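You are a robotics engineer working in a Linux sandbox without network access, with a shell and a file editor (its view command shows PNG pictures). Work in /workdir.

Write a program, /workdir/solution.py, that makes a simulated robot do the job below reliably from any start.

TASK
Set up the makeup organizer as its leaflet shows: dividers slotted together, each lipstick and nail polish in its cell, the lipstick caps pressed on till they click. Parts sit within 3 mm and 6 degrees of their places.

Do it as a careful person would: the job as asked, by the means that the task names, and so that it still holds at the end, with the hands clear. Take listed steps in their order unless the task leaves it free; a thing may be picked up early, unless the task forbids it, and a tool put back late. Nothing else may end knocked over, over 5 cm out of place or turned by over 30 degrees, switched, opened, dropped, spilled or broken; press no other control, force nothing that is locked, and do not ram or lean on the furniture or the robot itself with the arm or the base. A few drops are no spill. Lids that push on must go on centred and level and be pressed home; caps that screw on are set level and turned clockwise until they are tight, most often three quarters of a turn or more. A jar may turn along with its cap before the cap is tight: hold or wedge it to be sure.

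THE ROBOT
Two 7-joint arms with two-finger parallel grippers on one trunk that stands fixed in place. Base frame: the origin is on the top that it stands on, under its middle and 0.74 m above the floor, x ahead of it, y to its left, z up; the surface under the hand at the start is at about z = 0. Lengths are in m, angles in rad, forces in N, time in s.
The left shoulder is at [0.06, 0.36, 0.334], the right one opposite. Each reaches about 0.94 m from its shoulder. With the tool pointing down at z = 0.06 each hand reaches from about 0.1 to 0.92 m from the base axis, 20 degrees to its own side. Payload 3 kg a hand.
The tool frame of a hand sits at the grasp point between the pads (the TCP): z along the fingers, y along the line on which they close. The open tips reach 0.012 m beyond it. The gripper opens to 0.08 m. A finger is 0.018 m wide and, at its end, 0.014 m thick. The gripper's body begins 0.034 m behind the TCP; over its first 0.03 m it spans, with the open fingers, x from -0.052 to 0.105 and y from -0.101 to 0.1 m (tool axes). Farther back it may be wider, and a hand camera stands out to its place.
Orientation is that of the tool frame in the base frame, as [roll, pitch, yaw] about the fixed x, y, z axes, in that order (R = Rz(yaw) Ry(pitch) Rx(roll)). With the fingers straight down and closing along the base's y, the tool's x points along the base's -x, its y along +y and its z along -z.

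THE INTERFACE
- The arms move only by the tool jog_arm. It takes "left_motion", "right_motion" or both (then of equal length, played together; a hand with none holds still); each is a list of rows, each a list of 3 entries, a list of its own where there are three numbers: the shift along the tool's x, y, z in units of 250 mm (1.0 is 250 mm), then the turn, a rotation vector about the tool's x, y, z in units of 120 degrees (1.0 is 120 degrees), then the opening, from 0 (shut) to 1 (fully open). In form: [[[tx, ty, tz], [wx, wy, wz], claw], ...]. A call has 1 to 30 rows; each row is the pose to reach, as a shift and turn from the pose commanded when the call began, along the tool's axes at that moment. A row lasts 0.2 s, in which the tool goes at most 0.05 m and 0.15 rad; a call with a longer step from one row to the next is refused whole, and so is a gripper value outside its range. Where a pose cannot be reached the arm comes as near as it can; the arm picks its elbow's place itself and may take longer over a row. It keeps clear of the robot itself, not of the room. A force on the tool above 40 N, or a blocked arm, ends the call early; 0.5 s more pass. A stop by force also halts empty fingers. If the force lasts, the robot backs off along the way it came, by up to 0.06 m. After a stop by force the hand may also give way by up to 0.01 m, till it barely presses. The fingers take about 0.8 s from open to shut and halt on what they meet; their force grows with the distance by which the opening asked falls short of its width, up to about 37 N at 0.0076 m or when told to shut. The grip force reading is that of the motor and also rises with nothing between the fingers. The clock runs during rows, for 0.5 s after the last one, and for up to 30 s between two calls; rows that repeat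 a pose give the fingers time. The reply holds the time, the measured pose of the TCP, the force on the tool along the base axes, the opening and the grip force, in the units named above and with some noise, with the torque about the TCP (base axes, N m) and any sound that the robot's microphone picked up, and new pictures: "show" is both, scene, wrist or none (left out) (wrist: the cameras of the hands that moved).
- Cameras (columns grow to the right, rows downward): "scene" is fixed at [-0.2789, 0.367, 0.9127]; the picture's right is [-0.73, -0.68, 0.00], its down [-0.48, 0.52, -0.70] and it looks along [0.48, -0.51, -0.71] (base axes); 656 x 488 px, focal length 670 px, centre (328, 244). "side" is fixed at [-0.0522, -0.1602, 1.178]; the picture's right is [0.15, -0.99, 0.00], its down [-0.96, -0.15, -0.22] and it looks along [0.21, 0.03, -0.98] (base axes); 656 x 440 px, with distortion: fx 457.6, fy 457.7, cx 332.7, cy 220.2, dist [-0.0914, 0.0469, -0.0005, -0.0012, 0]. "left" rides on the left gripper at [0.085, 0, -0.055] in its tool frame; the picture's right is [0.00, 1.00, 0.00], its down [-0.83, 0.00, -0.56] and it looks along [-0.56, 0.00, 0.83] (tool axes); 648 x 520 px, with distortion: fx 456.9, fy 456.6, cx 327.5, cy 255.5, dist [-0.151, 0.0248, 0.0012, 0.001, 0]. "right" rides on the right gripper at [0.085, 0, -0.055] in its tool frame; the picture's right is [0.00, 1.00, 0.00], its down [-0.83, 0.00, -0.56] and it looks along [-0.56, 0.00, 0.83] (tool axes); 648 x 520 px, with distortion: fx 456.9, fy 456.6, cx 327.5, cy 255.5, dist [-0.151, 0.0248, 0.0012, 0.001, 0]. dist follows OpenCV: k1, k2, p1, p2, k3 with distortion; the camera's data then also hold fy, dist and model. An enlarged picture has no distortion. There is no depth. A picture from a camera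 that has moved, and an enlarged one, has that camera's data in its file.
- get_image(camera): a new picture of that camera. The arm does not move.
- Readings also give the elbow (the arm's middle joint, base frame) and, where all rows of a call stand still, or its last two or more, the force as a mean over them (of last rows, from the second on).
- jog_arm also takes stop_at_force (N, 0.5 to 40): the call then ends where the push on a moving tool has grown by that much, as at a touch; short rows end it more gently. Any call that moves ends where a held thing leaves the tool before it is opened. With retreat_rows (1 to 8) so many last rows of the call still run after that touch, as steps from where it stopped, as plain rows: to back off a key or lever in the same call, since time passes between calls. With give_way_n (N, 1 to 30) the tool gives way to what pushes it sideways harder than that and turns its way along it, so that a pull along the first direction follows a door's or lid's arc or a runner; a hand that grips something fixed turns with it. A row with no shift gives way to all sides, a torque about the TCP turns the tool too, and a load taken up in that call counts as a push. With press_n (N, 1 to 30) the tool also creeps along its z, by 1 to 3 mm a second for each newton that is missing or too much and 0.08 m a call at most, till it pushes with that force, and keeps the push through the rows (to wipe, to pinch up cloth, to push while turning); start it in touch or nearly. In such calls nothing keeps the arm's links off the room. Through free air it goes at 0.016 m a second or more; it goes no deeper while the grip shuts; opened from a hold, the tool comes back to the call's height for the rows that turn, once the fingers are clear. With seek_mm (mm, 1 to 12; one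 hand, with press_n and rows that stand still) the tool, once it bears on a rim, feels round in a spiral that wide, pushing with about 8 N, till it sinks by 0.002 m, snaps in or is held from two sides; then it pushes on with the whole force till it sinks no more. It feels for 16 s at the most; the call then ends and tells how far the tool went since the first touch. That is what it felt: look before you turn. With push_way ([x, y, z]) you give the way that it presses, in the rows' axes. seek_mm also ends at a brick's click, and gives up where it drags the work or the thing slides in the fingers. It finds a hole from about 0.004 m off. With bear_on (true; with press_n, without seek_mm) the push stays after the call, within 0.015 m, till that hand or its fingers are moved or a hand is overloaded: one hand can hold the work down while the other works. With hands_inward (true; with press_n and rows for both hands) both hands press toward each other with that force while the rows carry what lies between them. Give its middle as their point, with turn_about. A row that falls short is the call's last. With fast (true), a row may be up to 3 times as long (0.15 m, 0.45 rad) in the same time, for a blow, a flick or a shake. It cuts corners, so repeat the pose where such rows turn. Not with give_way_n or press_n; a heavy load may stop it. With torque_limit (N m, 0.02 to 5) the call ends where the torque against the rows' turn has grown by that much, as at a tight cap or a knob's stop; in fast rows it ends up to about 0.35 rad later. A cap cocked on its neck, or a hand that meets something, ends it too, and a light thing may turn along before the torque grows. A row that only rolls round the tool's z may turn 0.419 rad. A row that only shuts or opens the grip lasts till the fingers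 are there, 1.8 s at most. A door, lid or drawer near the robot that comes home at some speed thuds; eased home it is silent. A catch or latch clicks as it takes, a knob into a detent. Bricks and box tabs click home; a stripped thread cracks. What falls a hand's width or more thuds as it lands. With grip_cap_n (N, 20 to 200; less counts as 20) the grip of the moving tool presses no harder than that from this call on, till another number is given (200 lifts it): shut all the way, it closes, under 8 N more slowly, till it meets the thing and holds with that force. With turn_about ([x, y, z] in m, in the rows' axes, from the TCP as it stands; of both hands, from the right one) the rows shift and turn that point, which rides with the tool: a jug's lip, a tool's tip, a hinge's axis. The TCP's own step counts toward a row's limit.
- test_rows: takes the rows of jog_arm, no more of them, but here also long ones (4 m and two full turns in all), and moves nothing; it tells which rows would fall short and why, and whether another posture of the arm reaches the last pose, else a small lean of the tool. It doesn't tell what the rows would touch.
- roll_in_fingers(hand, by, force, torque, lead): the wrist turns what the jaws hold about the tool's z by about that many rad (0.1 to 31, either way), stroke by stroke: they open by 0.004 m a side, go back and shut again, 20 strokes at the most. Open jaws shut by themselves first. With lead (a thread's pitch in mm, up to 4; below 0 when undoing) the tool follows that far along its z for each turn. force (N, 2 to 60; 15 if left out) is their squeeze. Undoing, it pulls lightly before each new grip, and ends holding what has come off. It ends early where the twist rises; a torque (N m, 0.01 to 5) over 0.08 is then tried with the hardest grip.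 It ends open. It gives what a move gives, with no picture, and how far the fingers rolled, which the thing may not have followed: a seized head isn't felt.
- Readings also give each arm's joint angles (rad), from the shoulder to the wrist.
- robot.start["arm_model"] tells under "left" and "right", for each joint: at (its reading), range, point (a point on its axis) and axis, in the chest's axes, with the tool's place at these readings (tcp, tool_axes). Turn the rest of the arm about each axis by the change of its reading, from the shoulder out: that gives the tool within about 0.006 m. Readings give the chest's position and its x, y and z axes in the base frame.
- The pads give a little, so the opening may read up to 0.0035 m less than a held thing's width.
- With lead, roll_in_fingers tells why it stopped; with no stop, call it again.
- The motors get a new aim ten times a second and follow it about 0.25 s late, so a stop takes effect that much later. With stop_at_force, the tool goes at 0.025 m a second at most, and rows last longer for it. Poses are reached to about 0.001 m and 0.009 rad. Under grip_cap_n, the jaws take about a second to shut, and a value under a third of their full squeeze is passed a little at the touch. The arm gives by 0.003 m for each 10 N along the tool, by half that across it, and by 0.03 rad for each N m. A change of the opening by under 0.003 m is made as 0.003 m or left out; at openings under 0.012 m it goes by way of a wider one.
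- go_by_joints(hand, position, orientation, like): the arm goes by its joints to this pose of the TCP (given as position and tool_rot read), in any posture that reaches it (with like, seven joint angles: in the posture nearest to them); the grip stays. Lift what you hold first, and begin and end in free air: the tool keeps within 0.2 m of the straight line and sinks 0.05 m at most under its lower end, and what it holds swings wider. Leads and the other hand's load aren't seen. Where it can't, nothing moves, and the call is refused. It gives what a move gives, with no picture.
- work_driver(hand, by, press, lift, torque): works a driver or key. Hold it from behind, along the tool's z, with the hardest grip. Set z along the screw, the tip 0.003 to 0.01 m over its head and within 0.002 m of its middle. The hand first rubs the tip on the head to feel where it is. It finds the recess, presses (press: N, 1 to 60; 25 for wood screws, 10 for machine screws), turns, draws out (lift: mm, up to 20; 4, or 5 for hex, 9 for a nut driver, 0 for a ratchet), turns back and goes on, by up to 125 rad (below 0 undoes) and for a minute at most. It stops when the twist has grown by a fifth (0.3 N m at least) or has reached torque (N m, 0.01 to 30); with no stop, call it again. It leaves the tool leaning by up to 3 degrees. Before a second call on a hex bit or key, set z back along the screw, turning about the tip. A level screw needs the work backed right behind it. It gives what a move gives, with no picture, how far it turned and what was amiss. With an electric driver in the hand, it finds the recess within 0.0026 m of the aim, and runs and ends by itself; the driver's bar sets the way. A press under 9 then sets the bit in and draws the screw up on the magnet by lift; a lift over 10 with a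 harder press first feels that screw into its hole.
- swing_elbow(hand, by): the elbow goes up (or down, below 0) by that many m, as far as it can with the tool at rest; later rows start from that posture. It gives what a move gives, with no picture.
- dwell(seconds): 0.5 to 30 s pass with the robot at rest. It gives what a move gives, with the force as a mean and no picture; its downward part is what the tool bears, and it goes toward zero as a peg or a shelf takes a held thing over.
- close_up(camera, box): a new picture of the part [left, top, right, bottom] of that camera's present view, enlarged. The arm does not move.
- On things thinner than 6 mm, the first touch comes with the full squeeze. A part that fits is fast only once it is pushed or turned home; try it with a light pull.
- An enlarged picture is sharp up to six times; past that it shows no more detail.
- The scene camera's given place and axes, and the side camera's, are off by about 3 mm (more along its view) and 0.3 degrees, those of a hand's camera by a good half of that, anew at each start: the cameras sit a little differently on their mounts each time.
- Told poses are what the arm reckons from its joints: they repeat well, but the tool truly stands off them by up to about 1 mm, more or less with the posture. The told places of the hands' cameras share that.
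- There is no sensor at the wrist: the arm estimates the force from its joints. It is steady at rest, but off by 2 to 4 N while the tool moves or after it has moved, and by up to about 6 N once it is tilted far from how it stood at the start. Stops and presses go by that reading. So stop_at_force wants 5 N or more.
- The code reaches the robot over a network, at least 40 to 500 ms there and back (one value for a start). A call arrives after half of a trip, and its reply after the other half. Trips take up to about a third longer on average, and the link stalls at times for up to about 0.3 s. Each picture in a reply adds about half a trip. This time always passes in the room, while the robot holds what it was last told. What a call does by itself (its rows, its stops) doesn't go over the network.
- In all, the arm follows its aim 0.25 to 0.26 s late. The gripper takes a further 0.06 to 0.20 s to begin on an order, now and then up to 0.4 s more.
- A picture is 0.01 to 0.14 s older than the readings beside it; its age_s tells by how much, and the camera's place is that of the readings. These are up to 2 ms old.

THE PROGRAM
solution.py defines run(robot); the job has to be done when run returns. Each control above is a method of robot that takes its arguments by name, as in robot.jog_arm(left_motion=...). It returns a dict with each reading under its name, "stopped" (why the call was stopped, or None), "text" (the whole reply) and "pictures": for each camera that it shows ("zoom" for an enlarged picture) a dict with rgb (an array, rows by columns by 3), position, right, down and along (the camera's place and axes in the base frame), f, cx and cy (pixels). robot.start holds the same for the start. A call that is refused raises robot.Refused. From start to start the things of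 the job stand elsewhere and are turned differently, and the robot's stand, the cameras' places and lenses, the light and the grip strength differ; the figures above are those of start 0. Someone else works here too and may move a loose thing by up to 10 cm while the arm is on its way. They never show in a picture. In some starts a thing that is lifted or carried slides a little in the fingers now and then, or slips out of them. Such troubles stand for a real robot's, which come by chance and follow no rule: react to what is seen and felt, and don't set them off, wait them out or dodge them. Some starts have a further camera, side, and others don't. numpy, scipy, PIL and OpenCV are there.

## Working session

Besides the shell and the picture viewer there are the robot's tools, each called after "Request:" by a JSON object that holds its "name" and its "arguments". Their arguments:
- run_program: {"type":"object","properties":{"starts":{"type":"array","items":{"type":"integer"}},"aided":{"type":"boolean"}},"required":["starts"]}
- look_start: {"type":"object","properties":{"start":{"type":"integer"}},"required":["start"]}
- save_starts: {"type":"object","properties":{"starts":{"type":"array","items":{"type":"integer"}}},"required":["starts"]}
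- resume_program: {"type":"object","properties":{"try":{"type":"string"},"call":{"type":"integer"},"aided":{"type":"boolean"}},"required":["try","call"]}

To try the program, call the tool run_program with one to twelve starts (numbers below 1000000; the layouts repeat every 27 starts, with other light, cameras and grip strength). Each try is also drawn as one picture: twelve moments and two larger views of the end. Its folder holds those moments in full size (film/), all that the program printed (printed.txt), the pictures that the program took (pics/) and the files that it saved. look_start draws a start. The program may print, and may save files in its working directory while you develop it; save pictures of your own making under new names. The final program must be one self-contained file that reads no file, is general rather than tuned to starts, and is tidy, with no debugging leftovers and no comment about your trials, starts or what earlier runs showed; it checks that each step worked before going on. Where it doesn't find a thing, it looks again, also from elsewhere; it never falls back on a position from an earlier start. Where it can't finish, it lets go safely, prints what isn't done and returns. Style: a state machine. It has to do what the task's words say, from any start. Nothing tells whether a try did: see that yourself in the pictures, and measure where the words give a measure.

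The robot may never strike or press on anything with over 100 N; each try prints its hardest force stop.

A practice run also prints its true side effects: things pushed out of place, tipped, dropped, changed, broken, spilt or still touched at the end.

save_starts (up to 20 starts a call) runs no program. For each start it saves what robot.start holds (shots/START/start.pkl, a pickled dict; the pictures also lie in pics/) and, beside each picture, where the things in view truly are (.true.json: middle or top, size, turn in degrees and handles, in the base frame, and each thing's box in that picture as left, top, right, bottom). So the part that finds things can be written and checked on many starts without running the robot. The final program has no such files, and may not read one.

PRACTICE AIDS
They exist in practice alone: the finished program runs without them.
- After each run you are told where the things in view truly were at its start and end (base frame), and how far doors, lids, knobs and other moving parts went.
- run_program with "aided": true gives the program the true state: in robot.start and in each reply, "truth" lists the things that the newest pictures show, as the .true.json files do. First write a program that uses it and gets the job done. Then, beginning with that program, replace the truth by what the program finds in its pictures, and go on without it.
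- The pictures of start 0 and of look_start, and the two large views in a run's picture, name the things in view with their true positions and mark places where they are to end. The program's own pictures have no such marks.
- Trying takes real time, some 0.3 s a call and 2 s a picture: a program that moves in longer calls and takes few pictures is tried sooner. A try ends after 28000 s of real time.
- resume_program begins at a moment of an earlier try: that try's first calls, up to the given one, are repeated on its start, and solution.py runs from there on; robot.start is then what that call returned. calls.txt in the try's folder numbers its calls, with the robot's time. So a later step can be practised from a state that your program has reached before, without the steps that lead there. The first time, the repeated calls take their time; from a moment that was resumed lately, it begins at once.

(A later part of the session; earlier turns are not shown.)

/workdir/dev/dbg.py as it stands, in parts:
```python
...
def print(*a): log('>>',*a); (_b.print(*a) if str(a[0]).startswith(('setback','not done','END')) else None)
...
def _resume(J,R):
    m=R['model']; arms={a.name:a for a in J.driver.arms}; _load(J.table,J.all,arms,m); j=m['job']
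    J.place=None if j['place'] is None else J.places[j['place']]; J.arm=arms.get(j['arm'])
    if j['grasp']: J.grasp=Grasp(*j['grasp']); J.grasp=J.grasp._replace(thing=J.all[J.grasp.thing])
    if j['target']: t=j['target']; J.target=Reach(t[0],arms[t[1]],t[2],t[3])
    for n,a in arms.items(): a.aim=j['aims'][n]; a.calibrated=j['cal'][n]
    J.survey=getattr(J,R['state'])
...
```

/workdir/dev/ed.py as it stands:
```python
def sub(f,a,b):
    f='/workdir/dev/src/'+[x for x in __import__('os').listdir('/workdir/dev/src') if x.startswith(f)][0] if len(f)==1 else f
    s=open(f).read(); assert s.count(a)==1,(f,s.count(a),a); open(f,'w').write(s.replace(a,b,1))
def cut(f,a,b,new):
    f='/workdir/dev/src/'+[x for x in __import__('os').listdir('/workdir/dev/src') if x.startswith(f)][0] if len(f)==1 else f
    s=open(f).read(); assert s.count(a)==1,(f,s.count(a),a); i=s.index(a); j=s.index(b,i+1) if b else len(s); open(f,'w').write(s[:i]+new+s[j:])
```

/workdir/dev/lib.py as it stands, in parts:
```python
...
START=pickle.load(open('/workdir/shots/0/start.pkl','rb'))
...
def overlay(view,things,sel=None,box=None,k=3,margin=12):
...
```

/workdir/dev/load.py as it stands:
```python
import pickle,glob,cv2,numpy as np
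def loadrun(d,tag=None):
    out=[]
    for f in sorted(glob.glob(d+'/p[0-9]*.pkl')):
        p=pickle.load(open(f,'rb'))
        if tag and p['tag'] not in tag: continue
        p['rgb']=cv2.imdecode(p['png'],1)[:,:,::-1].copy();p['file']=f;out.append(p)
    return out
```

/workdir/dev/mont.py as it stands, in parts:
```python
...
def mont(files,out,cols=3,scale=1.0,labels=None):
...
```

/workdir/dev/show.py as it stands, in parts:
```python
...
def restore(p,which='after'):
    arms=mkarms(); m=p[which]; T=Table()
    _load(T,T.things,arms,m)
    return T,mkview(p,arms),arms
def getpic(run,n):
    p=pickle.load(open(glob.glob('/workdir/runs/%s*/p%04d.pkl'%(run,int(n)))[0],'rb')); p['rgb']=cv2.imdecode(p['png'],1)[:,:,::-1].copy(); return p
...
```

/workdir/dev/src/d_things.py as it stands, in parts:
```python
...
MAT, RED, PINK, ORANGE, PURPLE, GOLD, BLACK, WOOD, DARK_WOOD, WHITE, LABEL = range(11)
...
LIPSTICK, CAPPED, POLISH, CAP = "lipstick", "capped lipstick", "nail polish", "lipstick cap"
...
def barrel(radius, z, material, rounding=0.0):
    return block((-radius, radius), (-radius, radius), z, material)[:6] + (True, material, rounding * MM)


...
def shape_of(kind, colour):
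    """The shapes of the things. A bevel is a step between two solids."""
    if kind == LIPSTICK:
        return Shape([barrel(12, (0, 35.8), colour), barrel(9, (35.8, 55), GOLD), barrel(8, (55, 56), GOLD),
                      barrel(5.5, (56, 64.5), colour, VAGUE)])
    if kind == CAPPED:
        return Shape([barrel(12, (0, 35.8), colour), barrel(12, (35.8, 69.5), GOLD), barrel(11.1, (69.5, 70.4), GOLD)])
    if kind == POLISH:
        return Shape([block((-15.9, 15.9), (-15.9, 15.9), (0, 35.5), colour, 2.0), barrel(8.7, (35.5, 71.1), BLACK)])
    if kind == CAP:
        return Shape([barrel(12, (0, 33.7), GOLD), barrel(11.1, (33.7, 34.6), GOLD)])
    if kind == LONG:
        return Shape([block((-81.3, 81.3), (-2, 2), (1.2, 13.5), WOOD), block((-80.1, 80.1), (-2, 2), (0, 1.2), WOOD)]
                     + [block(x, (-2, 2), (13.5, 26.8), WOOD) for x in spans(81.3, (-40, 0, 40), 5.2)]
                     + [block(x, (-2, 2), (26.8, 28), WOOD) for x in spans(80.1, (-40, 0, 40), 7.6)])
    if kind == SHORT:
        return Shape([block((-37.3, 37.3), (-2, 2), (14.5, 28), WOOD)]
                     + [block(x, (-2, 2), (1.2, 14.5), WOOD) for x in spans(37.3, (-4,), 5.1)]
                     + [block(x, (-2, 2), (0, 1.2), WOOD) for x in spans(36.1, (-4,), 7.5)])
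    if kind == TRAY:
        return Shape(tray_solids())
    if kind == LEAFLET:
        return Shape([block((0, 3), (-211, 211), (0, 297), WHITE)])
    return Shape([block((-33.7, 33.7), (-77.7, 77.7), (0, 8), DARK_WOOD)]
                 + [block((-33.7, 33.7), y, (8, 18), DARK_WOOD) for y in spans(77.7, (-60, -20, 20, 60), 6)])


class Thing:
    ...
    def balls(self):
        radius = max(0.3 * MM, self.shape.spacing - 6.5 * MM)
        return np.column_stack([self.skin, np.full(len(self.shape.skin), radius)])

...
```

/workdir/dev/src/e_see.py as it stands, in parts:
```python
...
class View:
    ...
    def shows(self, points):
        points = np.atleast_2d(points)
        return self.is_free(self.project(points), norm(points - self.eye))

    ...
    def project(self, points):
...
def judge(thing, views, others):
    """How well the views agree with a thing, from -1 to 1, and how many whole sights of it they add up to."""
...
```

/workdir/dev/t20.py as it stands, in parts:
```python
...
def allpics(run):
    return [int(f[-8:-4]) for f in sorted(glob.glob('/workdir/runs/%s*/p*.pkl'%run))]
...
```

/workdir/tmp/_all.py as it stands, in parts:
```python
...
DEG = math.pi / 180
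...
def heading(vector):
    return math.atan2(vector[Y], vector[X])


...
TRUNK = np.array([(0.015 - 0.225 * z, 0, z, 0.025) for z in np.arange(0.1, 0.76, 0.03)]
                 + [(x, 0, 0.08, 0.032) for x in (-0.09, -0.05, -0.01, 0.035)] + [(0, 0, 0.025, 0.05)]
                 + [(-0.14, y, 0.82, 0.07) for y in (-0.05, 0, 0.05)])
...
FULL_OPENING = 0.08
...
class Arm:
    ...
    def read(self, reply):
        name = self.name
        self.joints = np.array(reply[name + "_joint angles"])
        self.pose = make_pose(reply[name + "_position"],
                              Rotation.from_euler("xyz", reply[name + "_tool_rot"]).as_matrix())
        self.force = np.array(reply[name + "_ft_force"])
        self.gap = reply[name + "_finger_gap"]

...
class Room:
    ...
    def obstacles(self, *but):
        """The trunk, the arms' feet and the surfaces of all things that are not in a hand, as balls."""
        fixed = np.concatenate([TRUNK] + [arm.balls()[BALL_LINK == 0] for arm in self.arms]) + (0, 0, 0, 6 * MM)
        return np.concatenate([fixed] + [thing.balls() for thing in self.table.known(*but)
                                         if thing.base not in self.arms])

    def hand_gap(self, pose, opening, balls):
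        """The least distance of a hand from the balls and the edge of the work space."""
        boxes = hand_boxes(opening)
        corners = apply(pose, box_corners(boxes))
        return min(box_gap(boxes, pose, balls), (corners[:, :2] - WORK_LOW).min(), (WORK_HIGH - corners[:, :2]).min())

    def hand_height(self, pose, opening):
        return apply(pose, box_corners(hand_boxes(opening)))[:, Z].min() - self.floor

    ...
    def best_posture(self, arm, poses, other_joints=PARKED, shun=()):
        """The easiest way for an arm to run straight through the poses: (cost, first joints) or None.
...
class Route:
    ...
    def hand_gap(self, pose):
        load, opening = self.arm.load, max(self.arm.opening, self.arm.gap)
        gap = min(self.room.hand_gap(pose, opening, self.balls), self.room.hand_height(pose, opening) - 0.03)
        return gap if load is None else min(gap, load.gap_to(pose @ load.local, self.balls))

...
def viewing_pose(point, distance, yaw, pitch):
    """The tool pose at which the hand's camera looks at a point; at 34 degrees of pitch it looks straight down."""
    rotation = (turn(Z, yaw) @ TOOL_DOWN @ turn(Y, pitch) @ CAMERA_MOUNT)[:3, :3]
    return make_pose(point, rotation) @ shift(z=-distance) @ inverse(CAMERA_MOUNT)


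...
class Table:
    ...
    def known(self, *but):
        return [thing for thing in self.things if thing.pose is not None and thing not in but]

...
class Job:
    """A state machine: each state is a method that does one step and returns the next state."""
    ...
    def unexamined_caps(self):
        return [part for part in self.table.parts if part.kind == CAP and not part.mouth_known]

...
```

```bash
cd /workdir/dev; cat src/h_job.py
```

```text
# ---------------------------------------------------------------- the job

OVERVIEW = [(0.4, 0.22), (0.15, -0.04), (0.45, -0.1), (0.3, -0.3), (0.2, -0.56), (0.55, -0.55)]
SEARCH_GRID = np.array([(x, y) for x in (0.1, 0.33, 0.56) for y in (-0.7, -0.42, -0.14, 0.14, 0.42)])
CALIBRATION_VIEWS = [(0.17, 0, 0), (0.33, 34, 90), (0.2, 60, 180), (0.2, -12, 270), (0.3, 62, 0), (0.17, 34, 180),
                     (0.3, -8, 90)]
FAST, SLOW, CREEP = 15 * MM, 3 * MM, 1 * MM
ENTRY, RIM, FINGER_TIP = 34 * MM, 22.7 * MM, 12 * MM
NUDGES = [(0, 0), (-0.8, 0), (0.8, 0), (0, 0.8), (0, -0.8), (-1.7, 0), (1.7, 0)]
TRAY_HALVES = [[(x, -0.044, 0), (x + 0.09, 0.044, 0.06)] for x in (-0.09, 0)]
MOST_SETBACKS, MOST_REPEATS = 60, 10


def is_large(change):
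    return norm(change[:3]) > 15 * MM or norm(change[3:]) > 12 * DEG


class Job:
    """A state machine: each state is a method that does one step and returns the next state."""

    def __init__(self, robot):
        self.table = Table()
        self.driver = Driver(robot, self.table)
        self.room = self.driver.room
        self.places = leaflet_places(self.table)
        self.place = self.arm = self.grasp = self.target = self.view = None
        self.setbacks = collections.Counter()
        self.misses = 0
        self.inspected = False

    def run(self):
        state = self.survey
        while state:
            try:
                state = state()
            except Setback as setback:
                print("setback:", setback)
                self.setbacks[str(setback)] += 1
                hopeless = self.setbacks.total() > MOST_SETBACKS or self.setbacks[str(setback)] > MOST_REPEATS
                state = self.finish if hopeless else self.recover

    # ---- looking

    def planner(self):
        return Planner(self.room, self.driver.shunned)

    def look(self, arm):
        self.view = self.driver.picture(arm)
        self.table.update([self.view])
        return self.view

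    def view_of(self, point, distance, arms, pitches=(34, 22, 46, 10), yaws=CIRCLE[::2]):
        """Bring a camera to look at a point and take a picture, or return None."""
        balls, options = self.room.obstacles(), []
        for rank, pitch in enumerate(pitches):
            for arm, yaw in itertools.product(arms, yaws):
                pose = viewing_pose(point, distance, yaw, pitch * DEG)
                if min(self.room.hand_gap(pose, FULL_OPENING, balls), self.room.hand_height(pose, 0) - 0.04) > 0.02:
                    found = self.room.best_posture(arm, [pose], shun=self.driver.shunned)
                    if found:
                        options.append((found[0] + 0.3 * rank + 0.1 * abs(found[1] - arm.joints).max(), arm, found[1]))
            if any(option[0] < 0.3 * rank + 0.6 for option in options):
                break
        for _, arm, joints in sorted(options, key=lambda option: option[0])[:3]:
            if self.driver.try_to_bring(arm, joints):
                return self.driver.picture(arm)
        return None

    def survey(self):
        left, right = self.driver.arms
        for arm in self.driver.arms:
            self.driver.jog(arm, above(arm.aim, max(0, 0.35 - arm.pose[Z, 3])))
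        views = [self.view_of((x, y, 0), 0.46, [left if y > -0.2 else right]) for x, y in OVERVIEW]
        self.table.update([view for view in views if view])
        return self.choose

    def calibrate(self):
        tray = self.table.tray
        arm = next(arm for arm in self.driver.arms[::-1] if not arm.calibrated)
        views = [self.view_of(tray.middle, distance, [arm], (pitch, (pitch + 34) / 2),
                              heading(tray.pose[:3, X]) + np.radians([yaw, yaw - 35, yaw + 35]))
                 for distance, pitch, yaw in CALIBRATION_VIEWS]
        views = [view for view in views if view]
        self.table.find_front(views)
        arm.calibrated = calibrate(arm, views, self.table) < 1.8 * MM
        if not arm.calibrated:
            arm.mount_error = np.eye(4)
            self.table.update(views[-1:])
            raise Setback("the views of the tray disagree")
        return self.choose

    def search(self):
        """Look for what is lost, near where it was first, and each time from other places and with other turns."""
        random = np.random.default_rng(self.setbacks.total())
        near = [thing.last_seen[:2, 3] for thing in self.table.lost() if thing.last_seen is not None]
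        spots = sorted(SEARCH_GRID + random.uniform(-0.06, 0.06, SEARCH_GRID.shape),
                       key=lambda spot: norm(spot - (near[0] if near else OVERVIEW[2])))
        for x, y in near + spots:
            view = self.view_of((x, y, 0), 0.42, self.driver.arms, yaws=random.choice(CIRCLE, 7, replace=False))
            if view:
                self.table.update([view])
            if not self.table.lost():
                return self.choose
        raise Setback("not found: " + ", ".join(thing.name for thing in self.table.lost()))

    def examine(self):
        """Look at one end of a cap, to learn which is the open one."""
        cap = self.unexamined_caps()[0]
        view = self.view_of(cap.middle, 0.19, self.driver.arms, (-4, 6, -14),
                            heading(cap.pose[:3, Z]) + np.radians([0, 180, 25, -25, 155, -155]))
        if view:
            self.table.update([view])
            if self.confirm(cap, [view]):
                self.table.find_mouth(cap, view)
        if not cap.mouth_known:
            if view:
                self.driver.shunned.append((view.arm.name, view.arm.joints))
            raise Setback("the end of a cap could not be seen")
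        return self.choose

    def unexamined_caps(self):
        return [part for part in self.table.parts if part.kind == CAP and not part.mouth_known]

    def confirm(self, thing, views):
        """Measure a resting thing. Tells whether the views show it; it is lost if they show that it is not there."""
        table, believed = self.table, thing.pose
        if believed is not None:
            if table.measure(thing, views) > FAIR_FIT:
                return True
            likeness, sights = table.settle(thing, views, 6 * MM)
            if likeness > FAIR_LIKENESS and sights > 0.15:
                return True
            thing.pose = believed
            if judge(thing, views, table.known(thing))[1] < 0.3:
                return False
            thing.lose()
        raise Setback("the %s is not where it was" % thing.name)

    def look_closely(self, arm, thing):
        """Measure a resting thing, after what it rests on, from where the hand is. Tells whether it was seen."""
        view = self.look(arm)
        if thing.base is not None:
            self.confirm(thing.base, [view])
        return self.confirm(thing, [view]) and self.confirm(thing, [self.driver.close_up(view, thing.skin)])

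    def look_at_load(self, view):
        arm = view.arm
        self.table.measure_held(arm.load, self.driver.close_up(view, arm.load.skin))

    # ---- one part

    def choose(self):
        table = self.table
        if table.lost():
            return self.search
        if not all(arm.calibrated for arm in self.driver.arms):
            return self.calibrate
        self.place = place = next((place for place in self.places if not place.is_done()), None)
        if self.arm and self.arm.load:
            self.place = place if place and self.arm.load in place.parts else None
            return self.carry
        for self.place in self.places:
            if self.place.kind == CAP and self.place.occupant():
                return self.press
        self.place, placed = place, [other.occupant() for other in self.places]
        if not self.inspected and (place is None or any(part not in placed for part in table.riders(table.tray))):
            return self.inspect
        if place is None:
            return self.finish
        if place.kind == CAP and self.unexamined_caps():
            return self.examine
        things = [part for part in place.parts if part in table.parts and part not in placed]
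        planner = self.planner()
        pick = planner.direct_pick(things, place) or planner.relay_pick(things, place)
        if pick is None:
            pick, self.place = planner.clearing_pick(things), None
        if pick is None:
            raise Setback("no way to take the " + things[0].name)
        self.arm, self.grasp, self.target = pick.reach.arm, pick.grasp, pick.reach
        return self.approach

    def approach(self):
        """Come down to the part in two stages, and aim anew at each."""
        driver, table, arm, grasp, thing = self.driver, self.table, self.arm, self.grasp, self.grasp.thing
        grip = inverse(thing.pose) @ grasp.pose
        driver.set_opening(arm, grasp.opening)
        driver.bring(arm, self.target.joints)
        pose, low = grasp.pose, thing.balls()[:, Z].max() + 12 * MM - self.room.hand_height(grasp.pose, 0)
        for height in (min(max(low, 35 * MM), HOVER), None):
            if not self.look_closely(arm, thing) and not height:
                driver.shunned.append((arm.name, self.target.joints))
                raise Setback("the %s could not be seen" % thing.name)
            for other in table.known(table.leaflet, thing):
                if height and other.base is None and norm(other.middle - thing.middle) < 0.1:
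                    table.measure(other, showing(other, [self.view]))
            change, pose = twist_between(pose, thing.pose @ grip), thing.pose @ grip
            if (is_large(change) or (thing.kind == CAP and self.place and not thing.mouth_known)
                    or self.room.hand_gap(pose, grasp.opening, self.room.obstacles()) < 1.2 * MM):
                raise Setback("things near the %s have moved" % thing.name)
            driver.jog(arm, above(pose, arm.aim[Z, 3] - pose[Z, 3]), FAST)
            if height and not driver.feel(arm, above(pose, height), SLOW, 12):
                raise Setback("the hand met something above the " + thing.name)
        self.grasp = grasp._replace(pose=pose)
        return self.take

    def take(self):
        driver, arm, grasp, thing = self.driver, self.arm, self.grasp, self.grasp.thing
        if not driver.feel(arm, grasp.pose, SLOW, 12):
            driver.shunned.append((arm.name, self.target.joints))
            raise Setback("the hand met something on its way to the " + thing.name)
        driver.set_opening(arm, 0)
        if not max(grasp.width - 4.5 * MM, 0.6 * MM) < arm.gap < grasp.width + 2 * MM:
            driver.set_opening(arm, grasp.opening)
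            raise Setback("the fingers did not close on the " + thing.name)
        miss = twist_between(arm.pose, grasp.pose)
        thing.base = arm
        thing.local = thing.hold = twist_pose(miss * (1, 0, 1, 0, 1, 0)) @ grasp.hold
        arm.load, arm.held_gap, self.misses, self.inspected = thing, arm.gap, 0, False
        self.rise(arm)
        return self.carry

    def rise(self, arm):
        start = arm.aim
        self.driver.jog(arm, above(start, 30 * MM), SLOW)
        self.driver.jog(arm, above(start, HOVER), FAST)

    def carry(self):
        arm, place, thing = self.arm, self.place, self.arm.load
        self.look_at_load(self.driver.picture(arm))
        planner, self.grasp = self.planner(), self.grasp._replace(hold=thing.hold)
        keep_trying = thing.is_divider or self.misses < len(NUDGES)
        self.target = place and keep_trying and planner.put_in(arm, self.grasp, place)
        state = self.insert if self.target else self.set_down
        self.target = self.target or planner.put_aside(arm, self.grasp, place)[1]
        if self.target is None:
            raise Setback("no way to put down the " + thing.name)
        self.driver.bring(arm, self.target.joints)
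        return state

    def aim_at_place(self, views):
        """Measure the held thing and its place in more pictures. Gives the tool pose at which it is in place."""
        place, thing, tray = self.place, self.arm.load, self.table.tray
        is_close = bool(views)
        views.append(self.look(self.arm))
        self.confirm(tray, views)
        if is_close:
            foot = apply(place.nearest_pose(thing), thing.shape.skin[thing.shape.skin[:, Z] < 20 * MM])
            views.append(self.driver.close_up(views[-1], np.concatenate([thing.skin, foot])))
            self.table.measure_held(thing, views[-1])
        else:
            self.look_at_load(views[-1])
        if not self.confirm(place.lipstick or tray, views) and is_close:
            raise Setback("the place of the %s could not be seen" % thing.name)
        seat = place.nearest_pose(thing) @ inverse(thing.local)
        if is_large(twist_between(self.target.pose, above(seat, place.release_height))):
            raise Setback("the place of the %s has moved" % thing.name)
        return seat

    def slot_entry(self, seat):
        """Tool poses that dip one end of the long divider into its slot, lay it against the wall, and level it."""
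        thing = self.arm.load
        end = np.sign(thing.local[X, X]) * thing.shape.bounds[1, X]
        corner = seat @ thing.local @ shift(x=end)
        return [corner @ shift(x=np.sign(end) * outward * MM, z=height * MM) @ turn(Y, rise * MM / (2 * end))
                @ shift(x=-end) @ inverse(thing.local)
                for outward, height, rise in ((-1.5, 30, 8), (-1.5, 18, 8), (1.5, 18, 8), (1.5, 18, 0))]

    def insert(self):
        driver, arm, place, thing, views = self.driver, self.arm, self.place, self.arm.load, []
        seat = self.aim_at_place(views)
        driver.jog(arm, above(seat, arm.aim[Z, 3] - seat[Z, 3]), FAST)
        self.misses += 1
        if not driver.feel(arm, above(seat, ENTRY), SLOW, 12):
            raise Setback("the %s met something above the tray" % thing.name)
        seat = self.aim_at_place(views)
        forward = unit(seat[:3, X] * (1, 1, 0))
        along, across = NUDGES[(self.misses - 1) % len(NUDGES)]
        seat = shift(*(along * forward + across * np.cross((0, 0, 1), forward)) * MM) @ seat
        if thing.is_divider:
            self.slot_in(seat)
        else:
            driver.feel(arm, above(seat, ENTRY - 2 * MM), CREEP, 8)
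            driver.trim(arm, seat)
            self.sink(seat, place.release_height or -2.5 * MM, 8)
        goal = place.nearest_pose(thing)
        left = thing.middle[Z] - apply(goal, thing.shape.middle)[Z]
        print("inserted", thing.name, "left %.1f" % (left * 1e3))
        if left > place.release_height + 2.5 * MM or place.miss(thing)[1] > TOLERANCE[place.kind][1]:
            raise Setback("the %s did not go in" % thing.name)
        self.let_go(self.table.tray, goal if thing.is_divider or place.kind == CAP else thing.pose)
        return self.check

    def sink(self, seat, height, force):
        """Lower the hand gently from where it is aimed to a height over its seat. Tells whether it got there."""
        aim = self.arm.aim
        return self.driver.feel(self.arm, above(aim, seat[Z, 3] + height - aim[Z, 3]), CREEP, force)

    def slot_in(self, seat):
        """Lower a divider into its slots. One that catches at an end swings in the fingers, which a look shows."""
        driver, arm, thing = self.driver, self.arm, self.arm.load
        hold = thing.hold
        if thing.kind == LONG:
            free = all(driver.feel(arm, pose, CREEP, 8) for pose in self.slot_entry(seat))
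        else:
            driver.feel(arm, above(seat, ENTRY - 2 * MM), CREEP, 8)
            self.sink(seat, RIM + 2 * MM, 8)
            driver.trim(arm, seat)
            free = self.sink(seat, RIM - 5 * MM, 8)
        self.look_at_load(driver.picture(arm))
        if free and thing.hold is hold:
            self.sink(seat, -2.5 * MM, 8)
            if arm.pose[Z, 3] - seat[Z, 3] > 1 * MM:
                self.sink(seat, -5 * MM, 22)
            self.look_at_load(driver.picture(arm))

    def set_down(self):
        arm, thing = self.arm, self.arm.load
        self.look_at_load(self.look(arm))
        pose = self.target.pose
        drop = (pose @ thing.local)[Z, 3] + thing.shape.lowest((pose @ thing.local)[:3, :3])
        pose = above(pose, -drop)
        self.driver.feel(arm, above(pose, 6 * MM), SLOW, 12)
        self.driver.feel(arm, above(pose, -1.5 * MM), CREEP, 6)
        self.let_go(None, thing.pose)
        return self.check

    def let_go(self, base, pose):
        arm = self.arm
        arm.load.put_on(base, pose)
        arm.load = None
        self.driver.set_opening(arm, self.grasp.width + RELEASE_PLAY)
        self.rise(arm)

    def check(self):
        self.look_closely(self.arm, self.grasp.thing)
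        return self.choose

    def press(self):
        """Press a cap that sits loosely on its lipstick home with the shut fingers."""
        driver, place, planner = self.driver, self.place, self.planner()
        cap = place.occupant()
        top = shift(*apply(place.poses()[0], (0, 0, cap.shape.bounds[1, Z] + FINGER_TIP)))
        balls = self.room.obstacles(cap)
        poses = [top @ turn(Z, heading(self.table.tray.pose[:3, X]) + yaw) @ TOOL_DOWN for yaw in CIRCLE[::2]]
        reaches = [planner.reach(arm, pose) for arm in driver.arms for pose in poses
                   if self.room.hand_gap(pose, 0, balls) > 3 * MM]
        if not any(reaches):
            raise Setback("no way to press the " + place.name)
        reach = min(filter(None, reaches), key=lambda reach: reach.cost + (reach.arm is not self.arm))
        arm = self.arm = reach.arm
        self.inspected = False
        driver.set_opening(arm, 0)
        driver.bring(arm, reach.joints)
        self.look_closely(arm, cap)
        pose = make_pose(np.r_[cap.middle[:2], reach.pose[Z, 3]], reach.pose[:3, :3])
        if is_large(twist_between(reach.pose, pose)):
            raise Setback("the %s has moved" % place.name)
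        driver.jog(arm, above(pose, HOVER), FAST)
        clicked = driver.feel(arm, above(pose, 14 * MM), SLOW, 12) and self.push_home(pose)
        print("pressed", (arm.pose[Z, 3] - pose[Z, 3]) * 1e3, clicked)
        self.rise(arm)
        if not clicked:
            raise Setback("the %s did not click" % place.name)
        self.table.parts.remove(cap)
        place.lipstick.become(CAPPED)
        self.look_closely(arm, place.lipstick)
        return self.choose

    def push_home(self, pose):
        """Push down harder step by step, and keep the fingers from drifting sideways. Tells whether it clicked."""
        driver, arm = self.driver, self.arm
        idle = arm.force[Z]
        self.sink(pose, -2 * MM, 5)
        clicked = False
        while arm.aim[Z, 3] > pose[Z, 3] - 14 * MM:
            clicked |= "snap" in driver.reply["text"]
            if arm.force[Z] - idle > (10 if clicked else 31):
                break
            drift = arm.pose[:2, 3] - pose[:2, 3]
            if not driver.jog(arm, shift(*-0.6 * drift, -1.2 * MM) @ arm.aim, pause=1):
                break
        return clicked or "snap" in driver.reply["text"]

    def inspect(self):
        """Measure all that is in the tray, from above and from two sides."""
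        table = self.table
        views = []
        for side in (math.pi / 2, -math.pi / 2):
            view = self.view_of(table.tray.middle, 0.22, self.driver.arms, (16, 26, 34),
                                heading(table.tray.pose[:3, X]) + side + np.radians([0, -25, 25, -50, 50]))
            if view:
                table.update([view])
                self.confirm(table.tray, [view])
                views += [self.driver.close_up(view, apply(table.tray.pose, box_corners(np.array([half]))))
                          for half in TRAY_HALVES]
        if not (views and self.confirm(table.tray, views)):
            raise Setback("the tray could not be seen")
        for part in table.riders(table.tray):
            self.confirm(part, showing(part, views))
        self.inspected = True
        return self.choose

    def recover(self):
        for arm in self.driver.arms:
            if self.room.hand_height(arm.pose, arm.opening) < 0.09:
                self.rise(arm)
        return self.choose

    def finish(self):
        for arm in self.driver.arms:
            self.driver.park(arm)
        for place in self.places:
            if not place.is_done():
                print("not done:", place.name)


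def run(robot):
    Job(robot).run()
```

```bash
cd /workdir/dev; cat dbg.py t20.py show.py t30.py resume.py; ls /workdir/runs | tail -20; df -h /workdir | tail -1
```

```text
# ---- dev only
import pickle, time as _time, os, sys as _sys, builtins as _b, traceback as _tb
np.set_printoptions(precision=3, suppress=True, linewidth=200)
_LOG=open('log.txt','w',buffering=1); _T0=_time.time()
def log(*a): _b.print(*a,file=_LOG)
def print(*a): log('>>',*a); (_b.print(*a) if str(a[0]).startswith(('setback','not done','END')) else None)
def short(r): return ' | '.join(l for l in r['text'].split('\n') if not l.startswith(('left_','right_','chest','time','left joints','right joints','truth','stops so far')))[:260]
def _mm(v): return '['+' '.join('%.1f'%(x*1e3) for x in v)+']'
def _tw(t): return _mm(t[:3])+'('+' '.join('%.2f'%(x/DEG) for x in t[3:])+')'
class Spy:
    def __init__(s, robot):
        s.r=robot; s.start=robot.start; s.Refused=robot.Refused; s.n=0; s.last=robot.start; s.truth=robot.start.get('truth'); s.tag=''; s.pic=None
    def __getattr__(s, name):
        def f(**kw):
            s.flush()
            try: r=getattr(s.r,name)(**kw)
            except s.Refused as e:
                log('  REFUSED',name,e); raise
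            s.n+=1
            if r.get('truth'): s.truth=r['truth']
            if 'time' in r and name not in('get_image','close_up'):
                s.last=r
                h=kw.get('hand') or ('left' if 'left_motion' in kw else 'right')
                extra=short(r)
                if extra or r['stopped'] or (name=='jog_arm' and s.tag not in('survey','calibrate')):
                    log('    #%d %.1f %s %s p%s F%s gap %.1f/%.0f %s'%(s.n,r['time'],name[:3],h[0],_mm(r[h+'_position']),r[h+'_ft_force'],r[h+'_finger_gap']*1e3,r[h+'_grasp_force'],extra))
            for c,p in r.get('pictures',{}).items():
                d={k:v for k,v in p.items() if k!='rgb'}
                d['png']=cv2.imencode('.png',p['rgb'][:,:,::-1])[1]
                d['camera']=kw.get('camera');d['truth']=r.get('truth');d['tag']=s.tag
                d['state']={k:v for k,v in s.last.items() if k.startswith(('left_','right_'))}
                d['n']=s.n; d['before']=s.model(); s.pic=d; log('    #%d picture'%s.n)
            return r
        return f
    def model(s):
        J=s.job; A=J.all; idx=lambda b: None if b is None else b.name if isinstance(b,Arm) else A.index(b); cp=lambda m: None if m is None else m.copy()
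        return dict(things=[(idx(t.base),cp(t.local),dict(mouth=t.mouth_known,kind=t.kind,hold=cp(t.hold),last_seen=cp(t.last_seen),gone=t not in J.table.things)) for t in A],
            arms={a.name:(a.mount_error.copy(),a.mat_tint,a.held_gap,a.opening) for a in J.driver.arms},
            job=dict(place=J.place and J.places.index(J.place),arm=J.arm and J.arm.name,grasp=J.grasp and tuple(J.grasp._replace(thing=idx(J.grasp.thing))),
                     target=J.target and (J.target.cost,J.target.arm.name,J.target.pose,J.target.joints),aims={a.name:a.aim for a in J.driver.arms},cal={a.name:a.calibrated for a in J.driver.arms}))
    def flush(s):
        if s.pic: s.pic['after']=s.model(); pickle.dump(s.pic,open('p%04d.pkl'%s.pic['n'],'wb')); s.pic=None
def _vs_truth(th):
    c=[t for t in (SPY.truth or []) if t['name']==(th.name.replace('capped ','') if th.kind!=TRAY else 'makeup organizer')]
    if not c or th.pose is None: return ''
    mid=th.middle if th.kind!=CAPPED else apply(th.pose,(0,0,0.0325)); t=min(c,key=lambda t:norm(mid-t['centre']))
    return ' vs truth %s tilt %.0f/%s'%(_mm(mid-t['centre']),math.acos(min(1,th.pose[2,2]))/DEG,t.get('tilt'))
_lose=Thing.lose
def _lose2(s): log('      LOST',s.name); _lose(s)
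Thing.lose=_lose2
_find=Table.find
def _find2(s,t,v):
    r=_find(s,t,v)
    if r and SPY.tag!='survey': log('      FOUND',t.name,_mm(t.middle),'up',t.pose[2,:3],_vs_truth(t))
    return r
Table.find=_find2
class Stop(BaseException): pass
def _wrap(name):
    f=getattr(Job,name)
    def g(s):
        SPY.tag=name
        log('%s #%d [%.0fs] %s'%(name.upper(),SPY.n,SPY.last['time'],'%s %s tilt %.0f'%(s.grasp.thing.name,s.arm.name,tilt(s.target.pose)/DEG) if name in('approach','insert','set_down') else ''))
        SPY.flush(); pickle.dump(dict(state=name,model=SPY.model(),start={k:v for k,v in SPY.start.items() if k in('arm_model','chest position')}),open('s%04d.pkl'%SPY.n,'wb'))
        HOOK(s,name)
        return f(s)
    g.__name__=name; setattr(Job,name,g)
for _n in STATES if 'STATES' in globals() else 'survey calibrate search choose approach take carry insert set_down check press recover finish inspect examine hand_over'.split():
    if hasattr(Job,_n): _wrap(_n)
def HOOK(job,name):
    if job.setbacks.total()>=LIMIT: raise Stop
LIMIT=8; RESUME=None
def _load(T,A,arms,m):
    for n,a in arms.items(): a.mount_error,a.mat_tint,a.held_gap,a.opening=m['arms'][n]
    for t,(b,l,c) in zip(A,m['things']):
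        t.base=None if b is None else arms[b] if isinstance(b,str) else A[b]; t.local=l
        if isinstance(b,str): arms[b].load=t
        if isinstance(c,dict):
            t.become(c['kind']); t.mouth_known=c.get('mouth',False); t.hold=c['hold']; t.last_seen=c['last_seen']
            if c['gone']: T.parts.remove(t)
def _resume(J,R):
    m=R['model']; arms={a.name:a for a in J.driver.arms}; _load(J.table,J.all,arms,m); j=m['job']
    J.place=None if j['place'] is None else J.places[j['place']]; J.arm=arms.get(j['arm'])
    if j['grasp']: J.grasp=Grasp(*j['grasp']); J.grasp=J.grasp._replace(thing=J.all[J.grasp.thing])
    if j['target']: t=j['target']; J.target=Reach(t[0],arms[t[1]],t[2],t[3])
    for n,a in arms.items(): a.aim=j['aims'][n]; a.calibrated=j['cal'][n]
    J.survey=getattr(J,R['state'])
_mh=Table.measure_held
_tr=Driver.trim
def _tr2(s,arm,goal):
    a=goal[:2,3]-arm.pose[:2,3]; _tr(s,arm,goal); log('      trim',_mm(a),'->',_mm(goal[:2,3]-arm.pose[:2,3]))
Driver.trim=_tr2
def _mh2(s,th,v):
    global QUIET
    h=th.hold; QUIET=True; r=_mh(s,th,v); QUIET=False; t=twist_between(np.eye(4),th.local@inverse(h))
    log('      held %s s=%.2f %s%s%s'%(th.name,r,_tw(t),_vs_truth(th),' SLIP'*(th.hold is not h))); return r
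Table.measure_held=_mh2
_me=Table.measure
def _me2(s,th,vs):
    p=th.pose; m=th.middle; r=_me(s,th,vs)
    if vs and SPY.tag not in('survey','calibrate') and _sys._getframe(1).f_code.co_name!='settle':
        log('      fit %s s=%.2f d%s(%.1f)%s'%(th.name,r,_mm(th.middle-m),Rotation.from_matrix(th.pose[:3,:3]@p[:3,:3].T).as_rotvec()[2]/DEG,_vs_truth(th)))
    return r
Table.measure=_me2
_cal=calibrate
def calibrate(arm,views,table):
    r=_cal(arm,views,table); log('      cal',arm.name,len(views),'%.2f'%(r*1e3),_tw(twist_between(np.eye(4),arm.mount_error))); return r
_gbj=Driver.go_by_joints
def _gbj2(s,arm,j):
    r=_gbj(s,arm,j)
    if not r: log('      go_by_joints missed',arm.name,j,arm.joints-j,s.reply['stopped'])
    return r
Driver.go_by_joints=_gbj2
def run(robot):
    global SPY
    SPY=Spy(robot)
    if RESUME: SPY.start={**SPY.start,**RESUME['start']}; SPY.n=RESUME['n']
    job=SPY.job=Job(SPY); job.all=job.table.things
    if RESUME: _resume(job,RESUME)
    try: job.run()
    except Stop: print('END stopped by dev hook')
    except Exception: log(_tb.format_exc()); print('END crash',_tb.format_exc()[-300:])
    SPY.flush(); print('END t=%.0f real=%.0f setbacks=%d'%(SPY.last['time'],_time.time()-_T0,job.setbacks.total()))
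    log('FINAL',[(pl.name,[round(x,1) for x in np.array(pl.miss(pl.occupant()))/(MM,DEG)]) for pl in job.places if pl.occupant()])
from show import *
from show import _load
S=np.array([1e3,1e3,1e3,57.3,57.3,57.3])
def allpics(run):
    return [int(f[-8:-4]) for f in sorted(glob.glob('/workdir/runs/%s*/p*.pkl'%run))]
def recal(run):
    arms=mkarms(); vs=[]
    for n in allpics(run):
        p=getpic(run,n)
        if p['tag'] not in('survey','calibrate'): break
        v=mkview(p,arms); last=p
        if p['tag']=='calibrate': vs.append(v)
    T=restore(last)[0]
    for n,a in arms.items():
        e=calibrate(a,[v for v in vs if v.arm is a],T); print(n,'%.2fmm'%(e*1e3),twist_between(np.eye(4),a.mount_error)*S,T.tray.middle*1e3,heading(T.tray.pose[:3,0])/DEG)
    return {n:a.mount_error for n,a in arms.items()}
IMS=[]
if __name__=='__main__':
  run=sys.argv[1]; M=recal(run); hold=None
  for n in allpics(run):
    p=getpic(run,n)
    if p['tag']=='approach': hold=None
    if p['tag'] not in('carry','insert') or n>int(sys.argv[2]): continue
    for k in M: p['before']['arms'][k]=(M[k],)+p['before']['arms'][k][1:]
    T,v,arms=restore(p,'before'); a=v.arm; th=a.load
    th.hold=th.local if hold is None else hold; h0=th.hold
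    t0=time.time(); s=T.measure_held(th,v); hold=th.hold
    if str(n) in sys.argv[3:]: IMS.append(overlay(v,T.known(T.leaflet),[th],k=500,margin=25))
    c=[t for t in p['truth'] if t['name']==th.name]
    t=min(c,key=lambda t:norm(np.array(t['centre'])-th.middle)) if c else None
    print(n,p['tag'][0],a.name[0],th.name[-9:],'s=%.2f %.1fs'%(s,time.time()-t0),(apply(th.local,th.shape.middle)*1e3).round(1),t and ((apply(th.local,th.shape.middle)-apply(inverse(a.pose),t['centre']))*1e3).round(1),'tilt %.1f'%(math.acos(th.pose[2,2])/DEG),t and t['tilt'],'SLIP'*(hold is not h0))
  if IMS: cv2.imwrite('/workdir/tmp/m.png',np.hstack([cv2.copyMakeBorder(i,0,510-len(i),0,6,0) for i in IMS]))
from lib import *
import sys
_d=open('/workdir/dev/dbg.py').read(); exec(_d[_d.index('def _load'):_d.index('def _resume')])
def restore(p,which='after'):
    arms=mkarms(); m=p[which]; T=Table()
    _load(T,T.things,arms,m)
    return T,mkview(p,arms),arms
def getpic(run,n):
    p=pickle.load(open(glob.glob('/workdir/runs/%s*/p%04d.pkl'%(run,int(n)))[0],'rb')); p['rgb']=cv2.imdecode(p['png'],1)[:,:,::-1].copy(); return p
if __name__=='__main__':
    ims=[];labs=[]; run=sys.argv[1]
    for a in sys.argv[2:]:
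        if '_' in a: run=a; continue
        a=a.split(':'); n=a[0].rstrip('br'); p=getpic(run,n); T,v,arms=restore(p,'before' if 'b' in a[0] else 'after')
        box=tuple(map(int,a[1].split(','))) if len(a)>1 else (0,0,648,520)
        ims.append(overlay(v,[] if 'r' in a[0] else [t for t in T.known() if t.kind!=LEAFLET],box=box,k=700/(box[2]-box[0]))); labs.append(a[0]+' '+p['tag'])
    mont(ims,'/workdir/tmp/m.png',min(len(ims),2 if len(ims)<5 else 3),1 if len(ims)<5 else 0.75,labs)
from t20 import *
# overlays of the held thing: t30.py RUN n... (before = with the hold, after = as fitted)
ims=[];labs=[]; run=sys.argv[1]
for a in sys.argv[2:]:
    if '_' in a: run=a; continue
    p=getpic(run,a.rstrip('b')); T,v,arms=restore(p,'before' if 'b' in a else 'after'); th=v.arm.load
    if 'b' in a:
        th.local=th.hold; s=fit_edges(th,[v],T.known(th),IN_HAND,v.tool,1.5*MM); a+=' %.2f'%s
    v.rgb=255*(v.rgb/255.)**0.7
    ims.append(overlay(v,T.known(T.leaflet),box=(0,0,648,520),k=1)); labs.append(a)
mont(ims,'/workdir/tmp/m.png',3,0.8,labs)
# resume.py RUN N [state] [extra.py]: build a dev solution that goes on from call N of that run
import sys,glob,pickle,base64,os
run,n=sys.argv[1],int(sys.argv[2]); R=pickle.load(open(glob.glob('/workdir/runs/%s*/s%04d.pkl'%(run,n))[0],'rb')); R['n']=n
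if len(sys.argv)>3 and sys.argv[3]!='-': R['state']=sys.argv[3]
open('/workdir/tmp/res.py','w').write('\nimport base64\nRESUME=pickle.loads(base64.b64decode(%r))\n'%base64.b64encode(pickle.dumps(R)))
os.system('./build.sh src/*.py dbg.py ../tmp/res.py '+' '.join(sys.argv[4:])); print(R['state'])
014_start8
014_start9
015_start10
015_start11
015_start4
015_start5
015_start6
015_start7
015_start8
015_start9
016_start9
017_start9
018_start1
018_start10
018_start4
018_start5
018_start6
018_start7
018_start8
018_start9
/dev/vda        252G  5.0G   77G   7% /
```

```bash
cd /workdir/dev; cat lib.py; cat > /tmp/a.py <<'E'
from ed import *
sub('d','(0, 35.5), colour, 2.0), barrel(8.7, (35.5, 71.1), BLACK)','(0, 35.1), colour, 2.0), barrel(8.7, (35.1, 71.1), BLACK)')
E
./py /tmp/a.py; for s in 4 6 7; do echo == $s; grep -n "INSPECT\|EXAMINE\|setback" /workdir/runs/018_start$s/log.txt | head -30; done
```

```text
import glob,os,pickle,time
_src=''.join(open(f).read() for f in sorted(glob.glob(os.path.dirname(os.path.abspath(__file__))+'/src/*.py')))
open('/workdir/tmp/_all.py','w').write(_src)
exec(compile(_src,'/workdir/tmp/_all.py','exec'))
from load import loadrun; from mont import mont
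np.set_printoptions(precision=3, suppress=True, linewidth=200)
ALLT=pickle.load(open('/workdir/dev/allt.pkl','rb'))
START=pickle.load(open('/workdir/shots/0/start.pkl','rb'))
def mkarms(): return {n:Arm(n,START) for n in('left','right')}
def mkview(p,arms):
    for a in arms.values(): a.read(p['state'])
    a=arms[p['camera']]; o=[b for b in arms.values() if b is not a][0]
    v=View(p,a,np.concatenate([TRUNK,a.balls()[BALL_LINK<=1],o.balls()])); v.rgb=p['rgb']; v.size=np.array(v.rgb.shape[1::-1]); return v
def truth_things(T):
    out=[]
    inv={v:k for k,v in COLOURS.items()}
    for t in T:
        n=t['name'];c=np.array(t['centre']);col=inv.get(n.split()[0])
        kind={'makeup organizer':TRAY}.get(n,n if not col else n.split(' ',1)[1])
        try: th=Thing(kind,col)
        except Exception: continue
        if kind not in (TRAY,LONG,SHORT,CAP,LIPSTICK,POLISH): continue
        R=turn(Z,t['yaw']*DEG)
        if kind==CAP and t['tilt']>45: R=R@turn(Y,t['tilt']*DEG)
        th.pose=shift(*c)@R@shift(*-th.shape.middle); out.append(th)
    return out
def overlay(view,things,sel=None,box=None,k=3,margin=12):
    im=view.rgb[:,:,::-1].astype(np.uint8)
    os_=[Outline(t,view,[o for o in things if o is not t],2) for t in (sel or things)]
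    if box is None:
        px=np.concatenate([o.pixels for o in os_]+[np.zeros((0,2))])
        if not len(px): return im
        lo=np.maximum(px.min(0)-margin,0).astype(int);hi=np.minimum(px.max(0)+margin,view.size).astype(int)
    else: lo,hi=np.array(box[:2]),np.array(box[2:])
    if k>20: k=k/(hi-lo).max()
    im=im[lo[1]:hi[1],lo[0]:hi[0]]; im=np.clip(im*(200/max(np.percentile(im,98),60)),0,255).astype(np.uint8)
    im=cv2.resize(im,None,fx=k,fy=k,interpolation=cv2.INTER_CUBIC)
    for o in os_:
        s=o.support(np.zeros(len(o.points)))
        for p,v in zip(o.pixels,s):
            q=((p-lo+0.5)*k-0.5)*16
            cv2.circle(im,(int(q[0]),int(q[1])),16,(255,255,0) if v>0.5 else (0,0,255),-1,cv2.LINE_AA,4)
    return im
== 4
483:EXAMINE #378 [667s] 
487:EXAMINE #382 [675s] 
491:EXAMINE #385 [678s] 
495:EXAMINE #391 [690s] 
690:>> setback: the lipstick cap did not go in
714:INSPECT #546 [948s] 
787:>> setback: the short divider did not go in
825:>> setback: the short divider did not go in
861:>> setback: the short divider did not go in
905:INSPECT #668 [1132s] 
987:INSPECT #723 [1212s] 
1014:>> setback: things near the short divider have moved
1059:>> setback: the left arm found no way
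1081:INSPECT #798 [1347s] 
1137:INSPECT #838 [1410s] 
1164:>> setback: things near the short divider have moved
1231:INSPECT #902 [1517s] 
1299:>> setback: the short divider did not go in
1302:>> END t=1589 real=1899 setbacks=8
== 6
484:EXAMINE #377 [641s] 
485:>> setback: the end of a cap could not be seen
488:EXAMINE #377 [641s] 
489:>> setback: the end of a cap could not be seen
492:EXAMINE #377 [641s] 
493:>> setback: the end of a cap could not be seen
496:EXAMINE #377 [641s] 
497:>> setback: the end of a cap could not be seen
500:EXAMINE #377 [641s] 
501:>> setback: the end of a cap could not be seen
504:EXAMINE #377 [641s] 
505:>> setback: the end of a cap could not be seen
508:EXAMINE #377 [641s] 
509:>> setback: the end of a cap could not be seen
512:EXAMINE #377 [641s] 
513:>> setback: the end of a cap could not be seen
516:>> END t=641 real=763 setbacks=8
== 7
475:EXAMINE #358 [637s] 
476:>> setback: the end of a cap could not be seen
479:EXAMINE #358 [637s] 
480:>> setback: the end of a cap could not be seen
483:EXAMINE #358 [637s] 
484:>> setback: the end of a cap could not be seen
487:EXAMINE #358 [637s] 
488:>> setback: the end of a cap could not be seen
491:EXAMINE #358 [637s] 
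492:>> setback: the end of a cap could not be seen
495:EXAMINE #358 [637s] 
496:>> setback: the end of a cap could not be seen
499:EXAMINE #358 [637s] 
500:>> setback: the end of a cap could not be seen
503:EXAMINE #358 [637s] 
504:>> setback: the end of a cap could not be seen
507:>> END t=637 real=776 setbacks=8
```

```bash
cd /workdir/dev; cat > off.py <<'E'
from t20 import *
from show import _load
_d=open('/workdir/dev/dbg.py').read(); exec(_d[_d.index('def _resume'):_d.index('_mh=Table')])
class Fake:
    Refused=KeyError
    def __init__(s,st): s.start={**START,**st}
def job_at(run,n):
    d=glob.glob('/workdir/runs/%s*'%run)[0]
    R=pickle.load(open(d+'/s%04d.pkl'%n,'rb'))
    st=R.get('readings') or getpic(run,max(k for k in allpics(run) if k<=n))['state']
    J=Job(Fake({**st,**R['start']})); J.all=J.table.things; _resume(J,R); return J
def topview(J,f='/workdir/tmp/m.png',extra=()):
    im=np.full((1000,900,3),255,np.uint8); px=lambda p:(int(450-p[1]*1000*0.55+-100),int(900-p[0]*1000*1.1))
    px=lambda p:(int(380-p[1]*600),int(800-p[0]*600))
    for b in TRUNK: cv2.circle(im,px(b),int(b[3]*600),(200,200,200),1)
    for a in J.driver.arms:
        for b in a.balls(): cv2.circle(im,px(b),int(b[3]*600),(230,200,200),1)
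    for t in J.table.known():
        for p in t.skin: cv2.circle(im,px(p),1,(0,0,0),-1)
    cv2.imwrite(f,im)
E
sed -i "s/pickle.dump(dict(state=name,model=SPY.model(),/pickle.dump(dict(state=name,model=SPY.model(),readings={k:v for k,v in SPY.last.items() if k.startswith(('left_','right_'))},/" dbg.py
cat > /tmp/a.py <<'E'
from off import *
for run,n in (('018_start6',377),('018_start7',358)):
    J=job_at(run,n)
    for c in J.table.parts:
        if c.kind==CAP: print(c.middle,c.pose[:3,Z],c.mouth_known)
    cap=J.unexamined_caps()[0]; balls=J.room.obstacles()
    for pitch in (-4,6,-14):
        for yaw in np.radians([0,180,25,-25,155,-155]):
            pose=viewing_pose(cap.middle,0.19,heading(cap.pose[:3,Z])+yaw,pitch*DEG)
            print(pitch,round(yaw/DEG),pose[:3,3],'%.3f %.3f'%(J.room.hand_gap(pose,FULL_OPENING,balls),J.room.hand_height(pose,0)),[bool(J.room.best_posture(a,[pose])) for a in J.driver.arms])
E
./py /tmp/a.py; for s in 1 5; do grep -n "setback" /workdir/runs/018_start$s/log.txt | head -12;  done; ls /workdir/runs/018_start5/s*.pkl | tail -2;  ls /workdir/runs/018_start1/s*.pkl | tail -2
```

```text
[ 0.756 -0.311  0.012] [-0.012  1.    -0.   ] False
[ 0.251 -0.297  0.012] [-0.842  0.54   0.   ] False
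[ 0.269 -0.348  0.011] [ 0.999 -0.04  -0.   ] False
[ 0.401 -0.372  0.012] [-0.869  0.495 -0.   ] False
-4 0 [ 0.757 -0.34   0.112] -0.169 0.100 [False, False]
-4 180 [ 0.756 -0.282  0.112] -0.168 0.100 [False, False]
-4 25 [ 0.769 -0.337  0.112] -0.189 0.100 [False, False]
-4 -25 [ 0.745 -0.337  0.112] -0.160 0.100 [False, False]
-4 155 [ 0.768 -0.284  0.112] -0.188 0.100 [False, False]
-4 -155 [ 0.744 -0.285  0.112] -0.159 0.100 [False, False]
6 0 [ 0.757 -0.322  0.116] -0.169 0.103 [False, False]
6 180 [ 0.756 -0.3    0.116] -0.169 0.103 [False, False]
6 25 [ 0.761 -0.321  0.116] -0.175 0.103 [False, False]
6 -25 [ 0.752 -0.321  0.116] -0.173 0.103 [False, False]
6 155 [ 0.761 -0.301  0.116] -0.176 0.103 [False, False]
6 -155 [ 0.752 -0.301  0.116] -0.173 0.103 [False, False]
-14 0 [ 0.757 -0.357  0.106] -0.170 0.092 [False, False]
-14 180 [ 0.756 -0.265  0.106] -0.168 0.092 [False, False]
-14 25 [ 0.776 -0.352  0.106] -0.205 0.092 [False, False]
-14 -25 [ 0.738 -0.352  0.106] -0.150 0.092 [False, False]
-14 155 [ 0.775 -0.269  0.106] -0.204 0.092 [False, False]
-14 -155 [ 0.737 -0.269  0.106] -0.148 0.092 [False, False]
[ 0.761 -0.296  0.012] [ 0.781  0.625 -0.   ] False
[ 0.465 -0.567  0.012] [-0.981  0.192 -0.   ] False
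[ 0.334 -0.532  0.012] [-0.449  0.894  0.   ] False
[ 0.266 -0.105  0.012] [-0.656  0.754 -0.   ] False
-4 0 [ 0.738 -0.314  0.112] -0.135 0.100 [False, False]
-4 180 [ 0.783 -0.278  0.112] -0.190 0.100 [False, False]
-4 25 [ 0.748 -0.322  0.112] -0.162 0.100 [False, False]
-4 -25 [ 0.733 -0.303  0.112] -0.102 0.100 [False, False]
-4 155 [ 0.789 -0.289  0.112] -0.210 0.100 [False, False]
-4 -155 [ 0.773 -0.27   0.112] -0.193 0.100 [False, False]
6 0 [ 0.752 -0.303  0.116] -0.161 0.103 [False, False]
6 180 [ 0.769 -0.289  0.116] -0.167 0.103 [False, False]
6 25 [ 0.756 -0.306  0.116] -0.177 0.103 [False, False]
6 -25 [ 0.75  -0.298  0.116] -0.135 0.103 [False, False]
6 155 [ 0.771 -0.293  0.116] -0.180 0.103 [False, False]
6 -155 [ 0.765 -0.286  0.116] -0.179 0.103 [False, False]
-14 0 [ 0.725 -0.324  0.106] -0.116 0.092 [False, False]
-14 180 [ 0.796 -0.267  0.106] -0.218 0.092 [False, False]
-14 25 [ 0.74  -0.337  0.106] -0.152 0.092 [False, False]
-14 -25 [ 0.716 -0.307  0.106] -0.077 0.092 [False, False]
-14 155 [ 0.805 -0.285  0.106] -0.239 0.092 [False, False]
-14 -155 [ 0.781 -0.255  0.106] -0.210 0.092 [False, False]
199:>> setback: the short divider did not go in
232:>> setback: the short divider did not go in
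661:>> setback: the left arm found no way
865:>> setback: no way to take the lipstick cap
868:>> setback: no way to take the lipstick cap
871:>> setback: no way to take the lipstick cap
874:>> setback: no way to take the lipstick cap
877:>> setback: no way to take the lipstick cap
880:>> END t=1334 real=1407 setbacks=8
691:>> setback: the lipstick cap did not go in
755:>> setback: no way to take the lipstick cap
758:>> setback: no way to take the lipstick cap
761:>> setback: no way to take the lipstick cap
764:>> setback: no way to take the lipstick cap
767:>> setback: no way to take the lipstick cap
770:>> setback: no way to take the lipstick cap
773:>> setback: no way to take the lipstick cap
776:>> END t=961 real=1146 setbacks=8
/workdir/runs/018_start5/s0558.pkl
/workdir/runs/018_start5/s0576.pkl
/workdir/runs/018_start1/s0638.pkl
/workdir/runs/018_start1/s0661.pkl
```

```bash
cd /workdir/dev; cat > /tmp/a.py <<'E'
from off import *
ims=[]
for run,n in (('018_start6',377),('018_start7',358)):
    J=job_at(run,n); cap=J.unexamined_caps()[0]
    for k in allpics(run)[:6]:
        p=getpic(run,k); T,v,arms=restore(p)
        if v.shows(cap.middle)[0]:
            print(run,k,judge(cap,[v],[]))
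            im=overlay(v,[cap],box=(0,0,648,520),k=1); c=v.project(cap.middle).astype(int); cv2.circle(im,tuple(map(int,c)),30,(0,0,255),1); ims.append(im)
mont(ims,'/workdir/tmp/m.png',2,1,['']*len(ims))
E
./py /tmp/a.py
```

```text
018_start6 23 (np.float64(0.7531295729617228), np.float64(1.0))
018_start7 24 (np.float64(0.7442092300695228), np.float64(0.9723435225618632))
```

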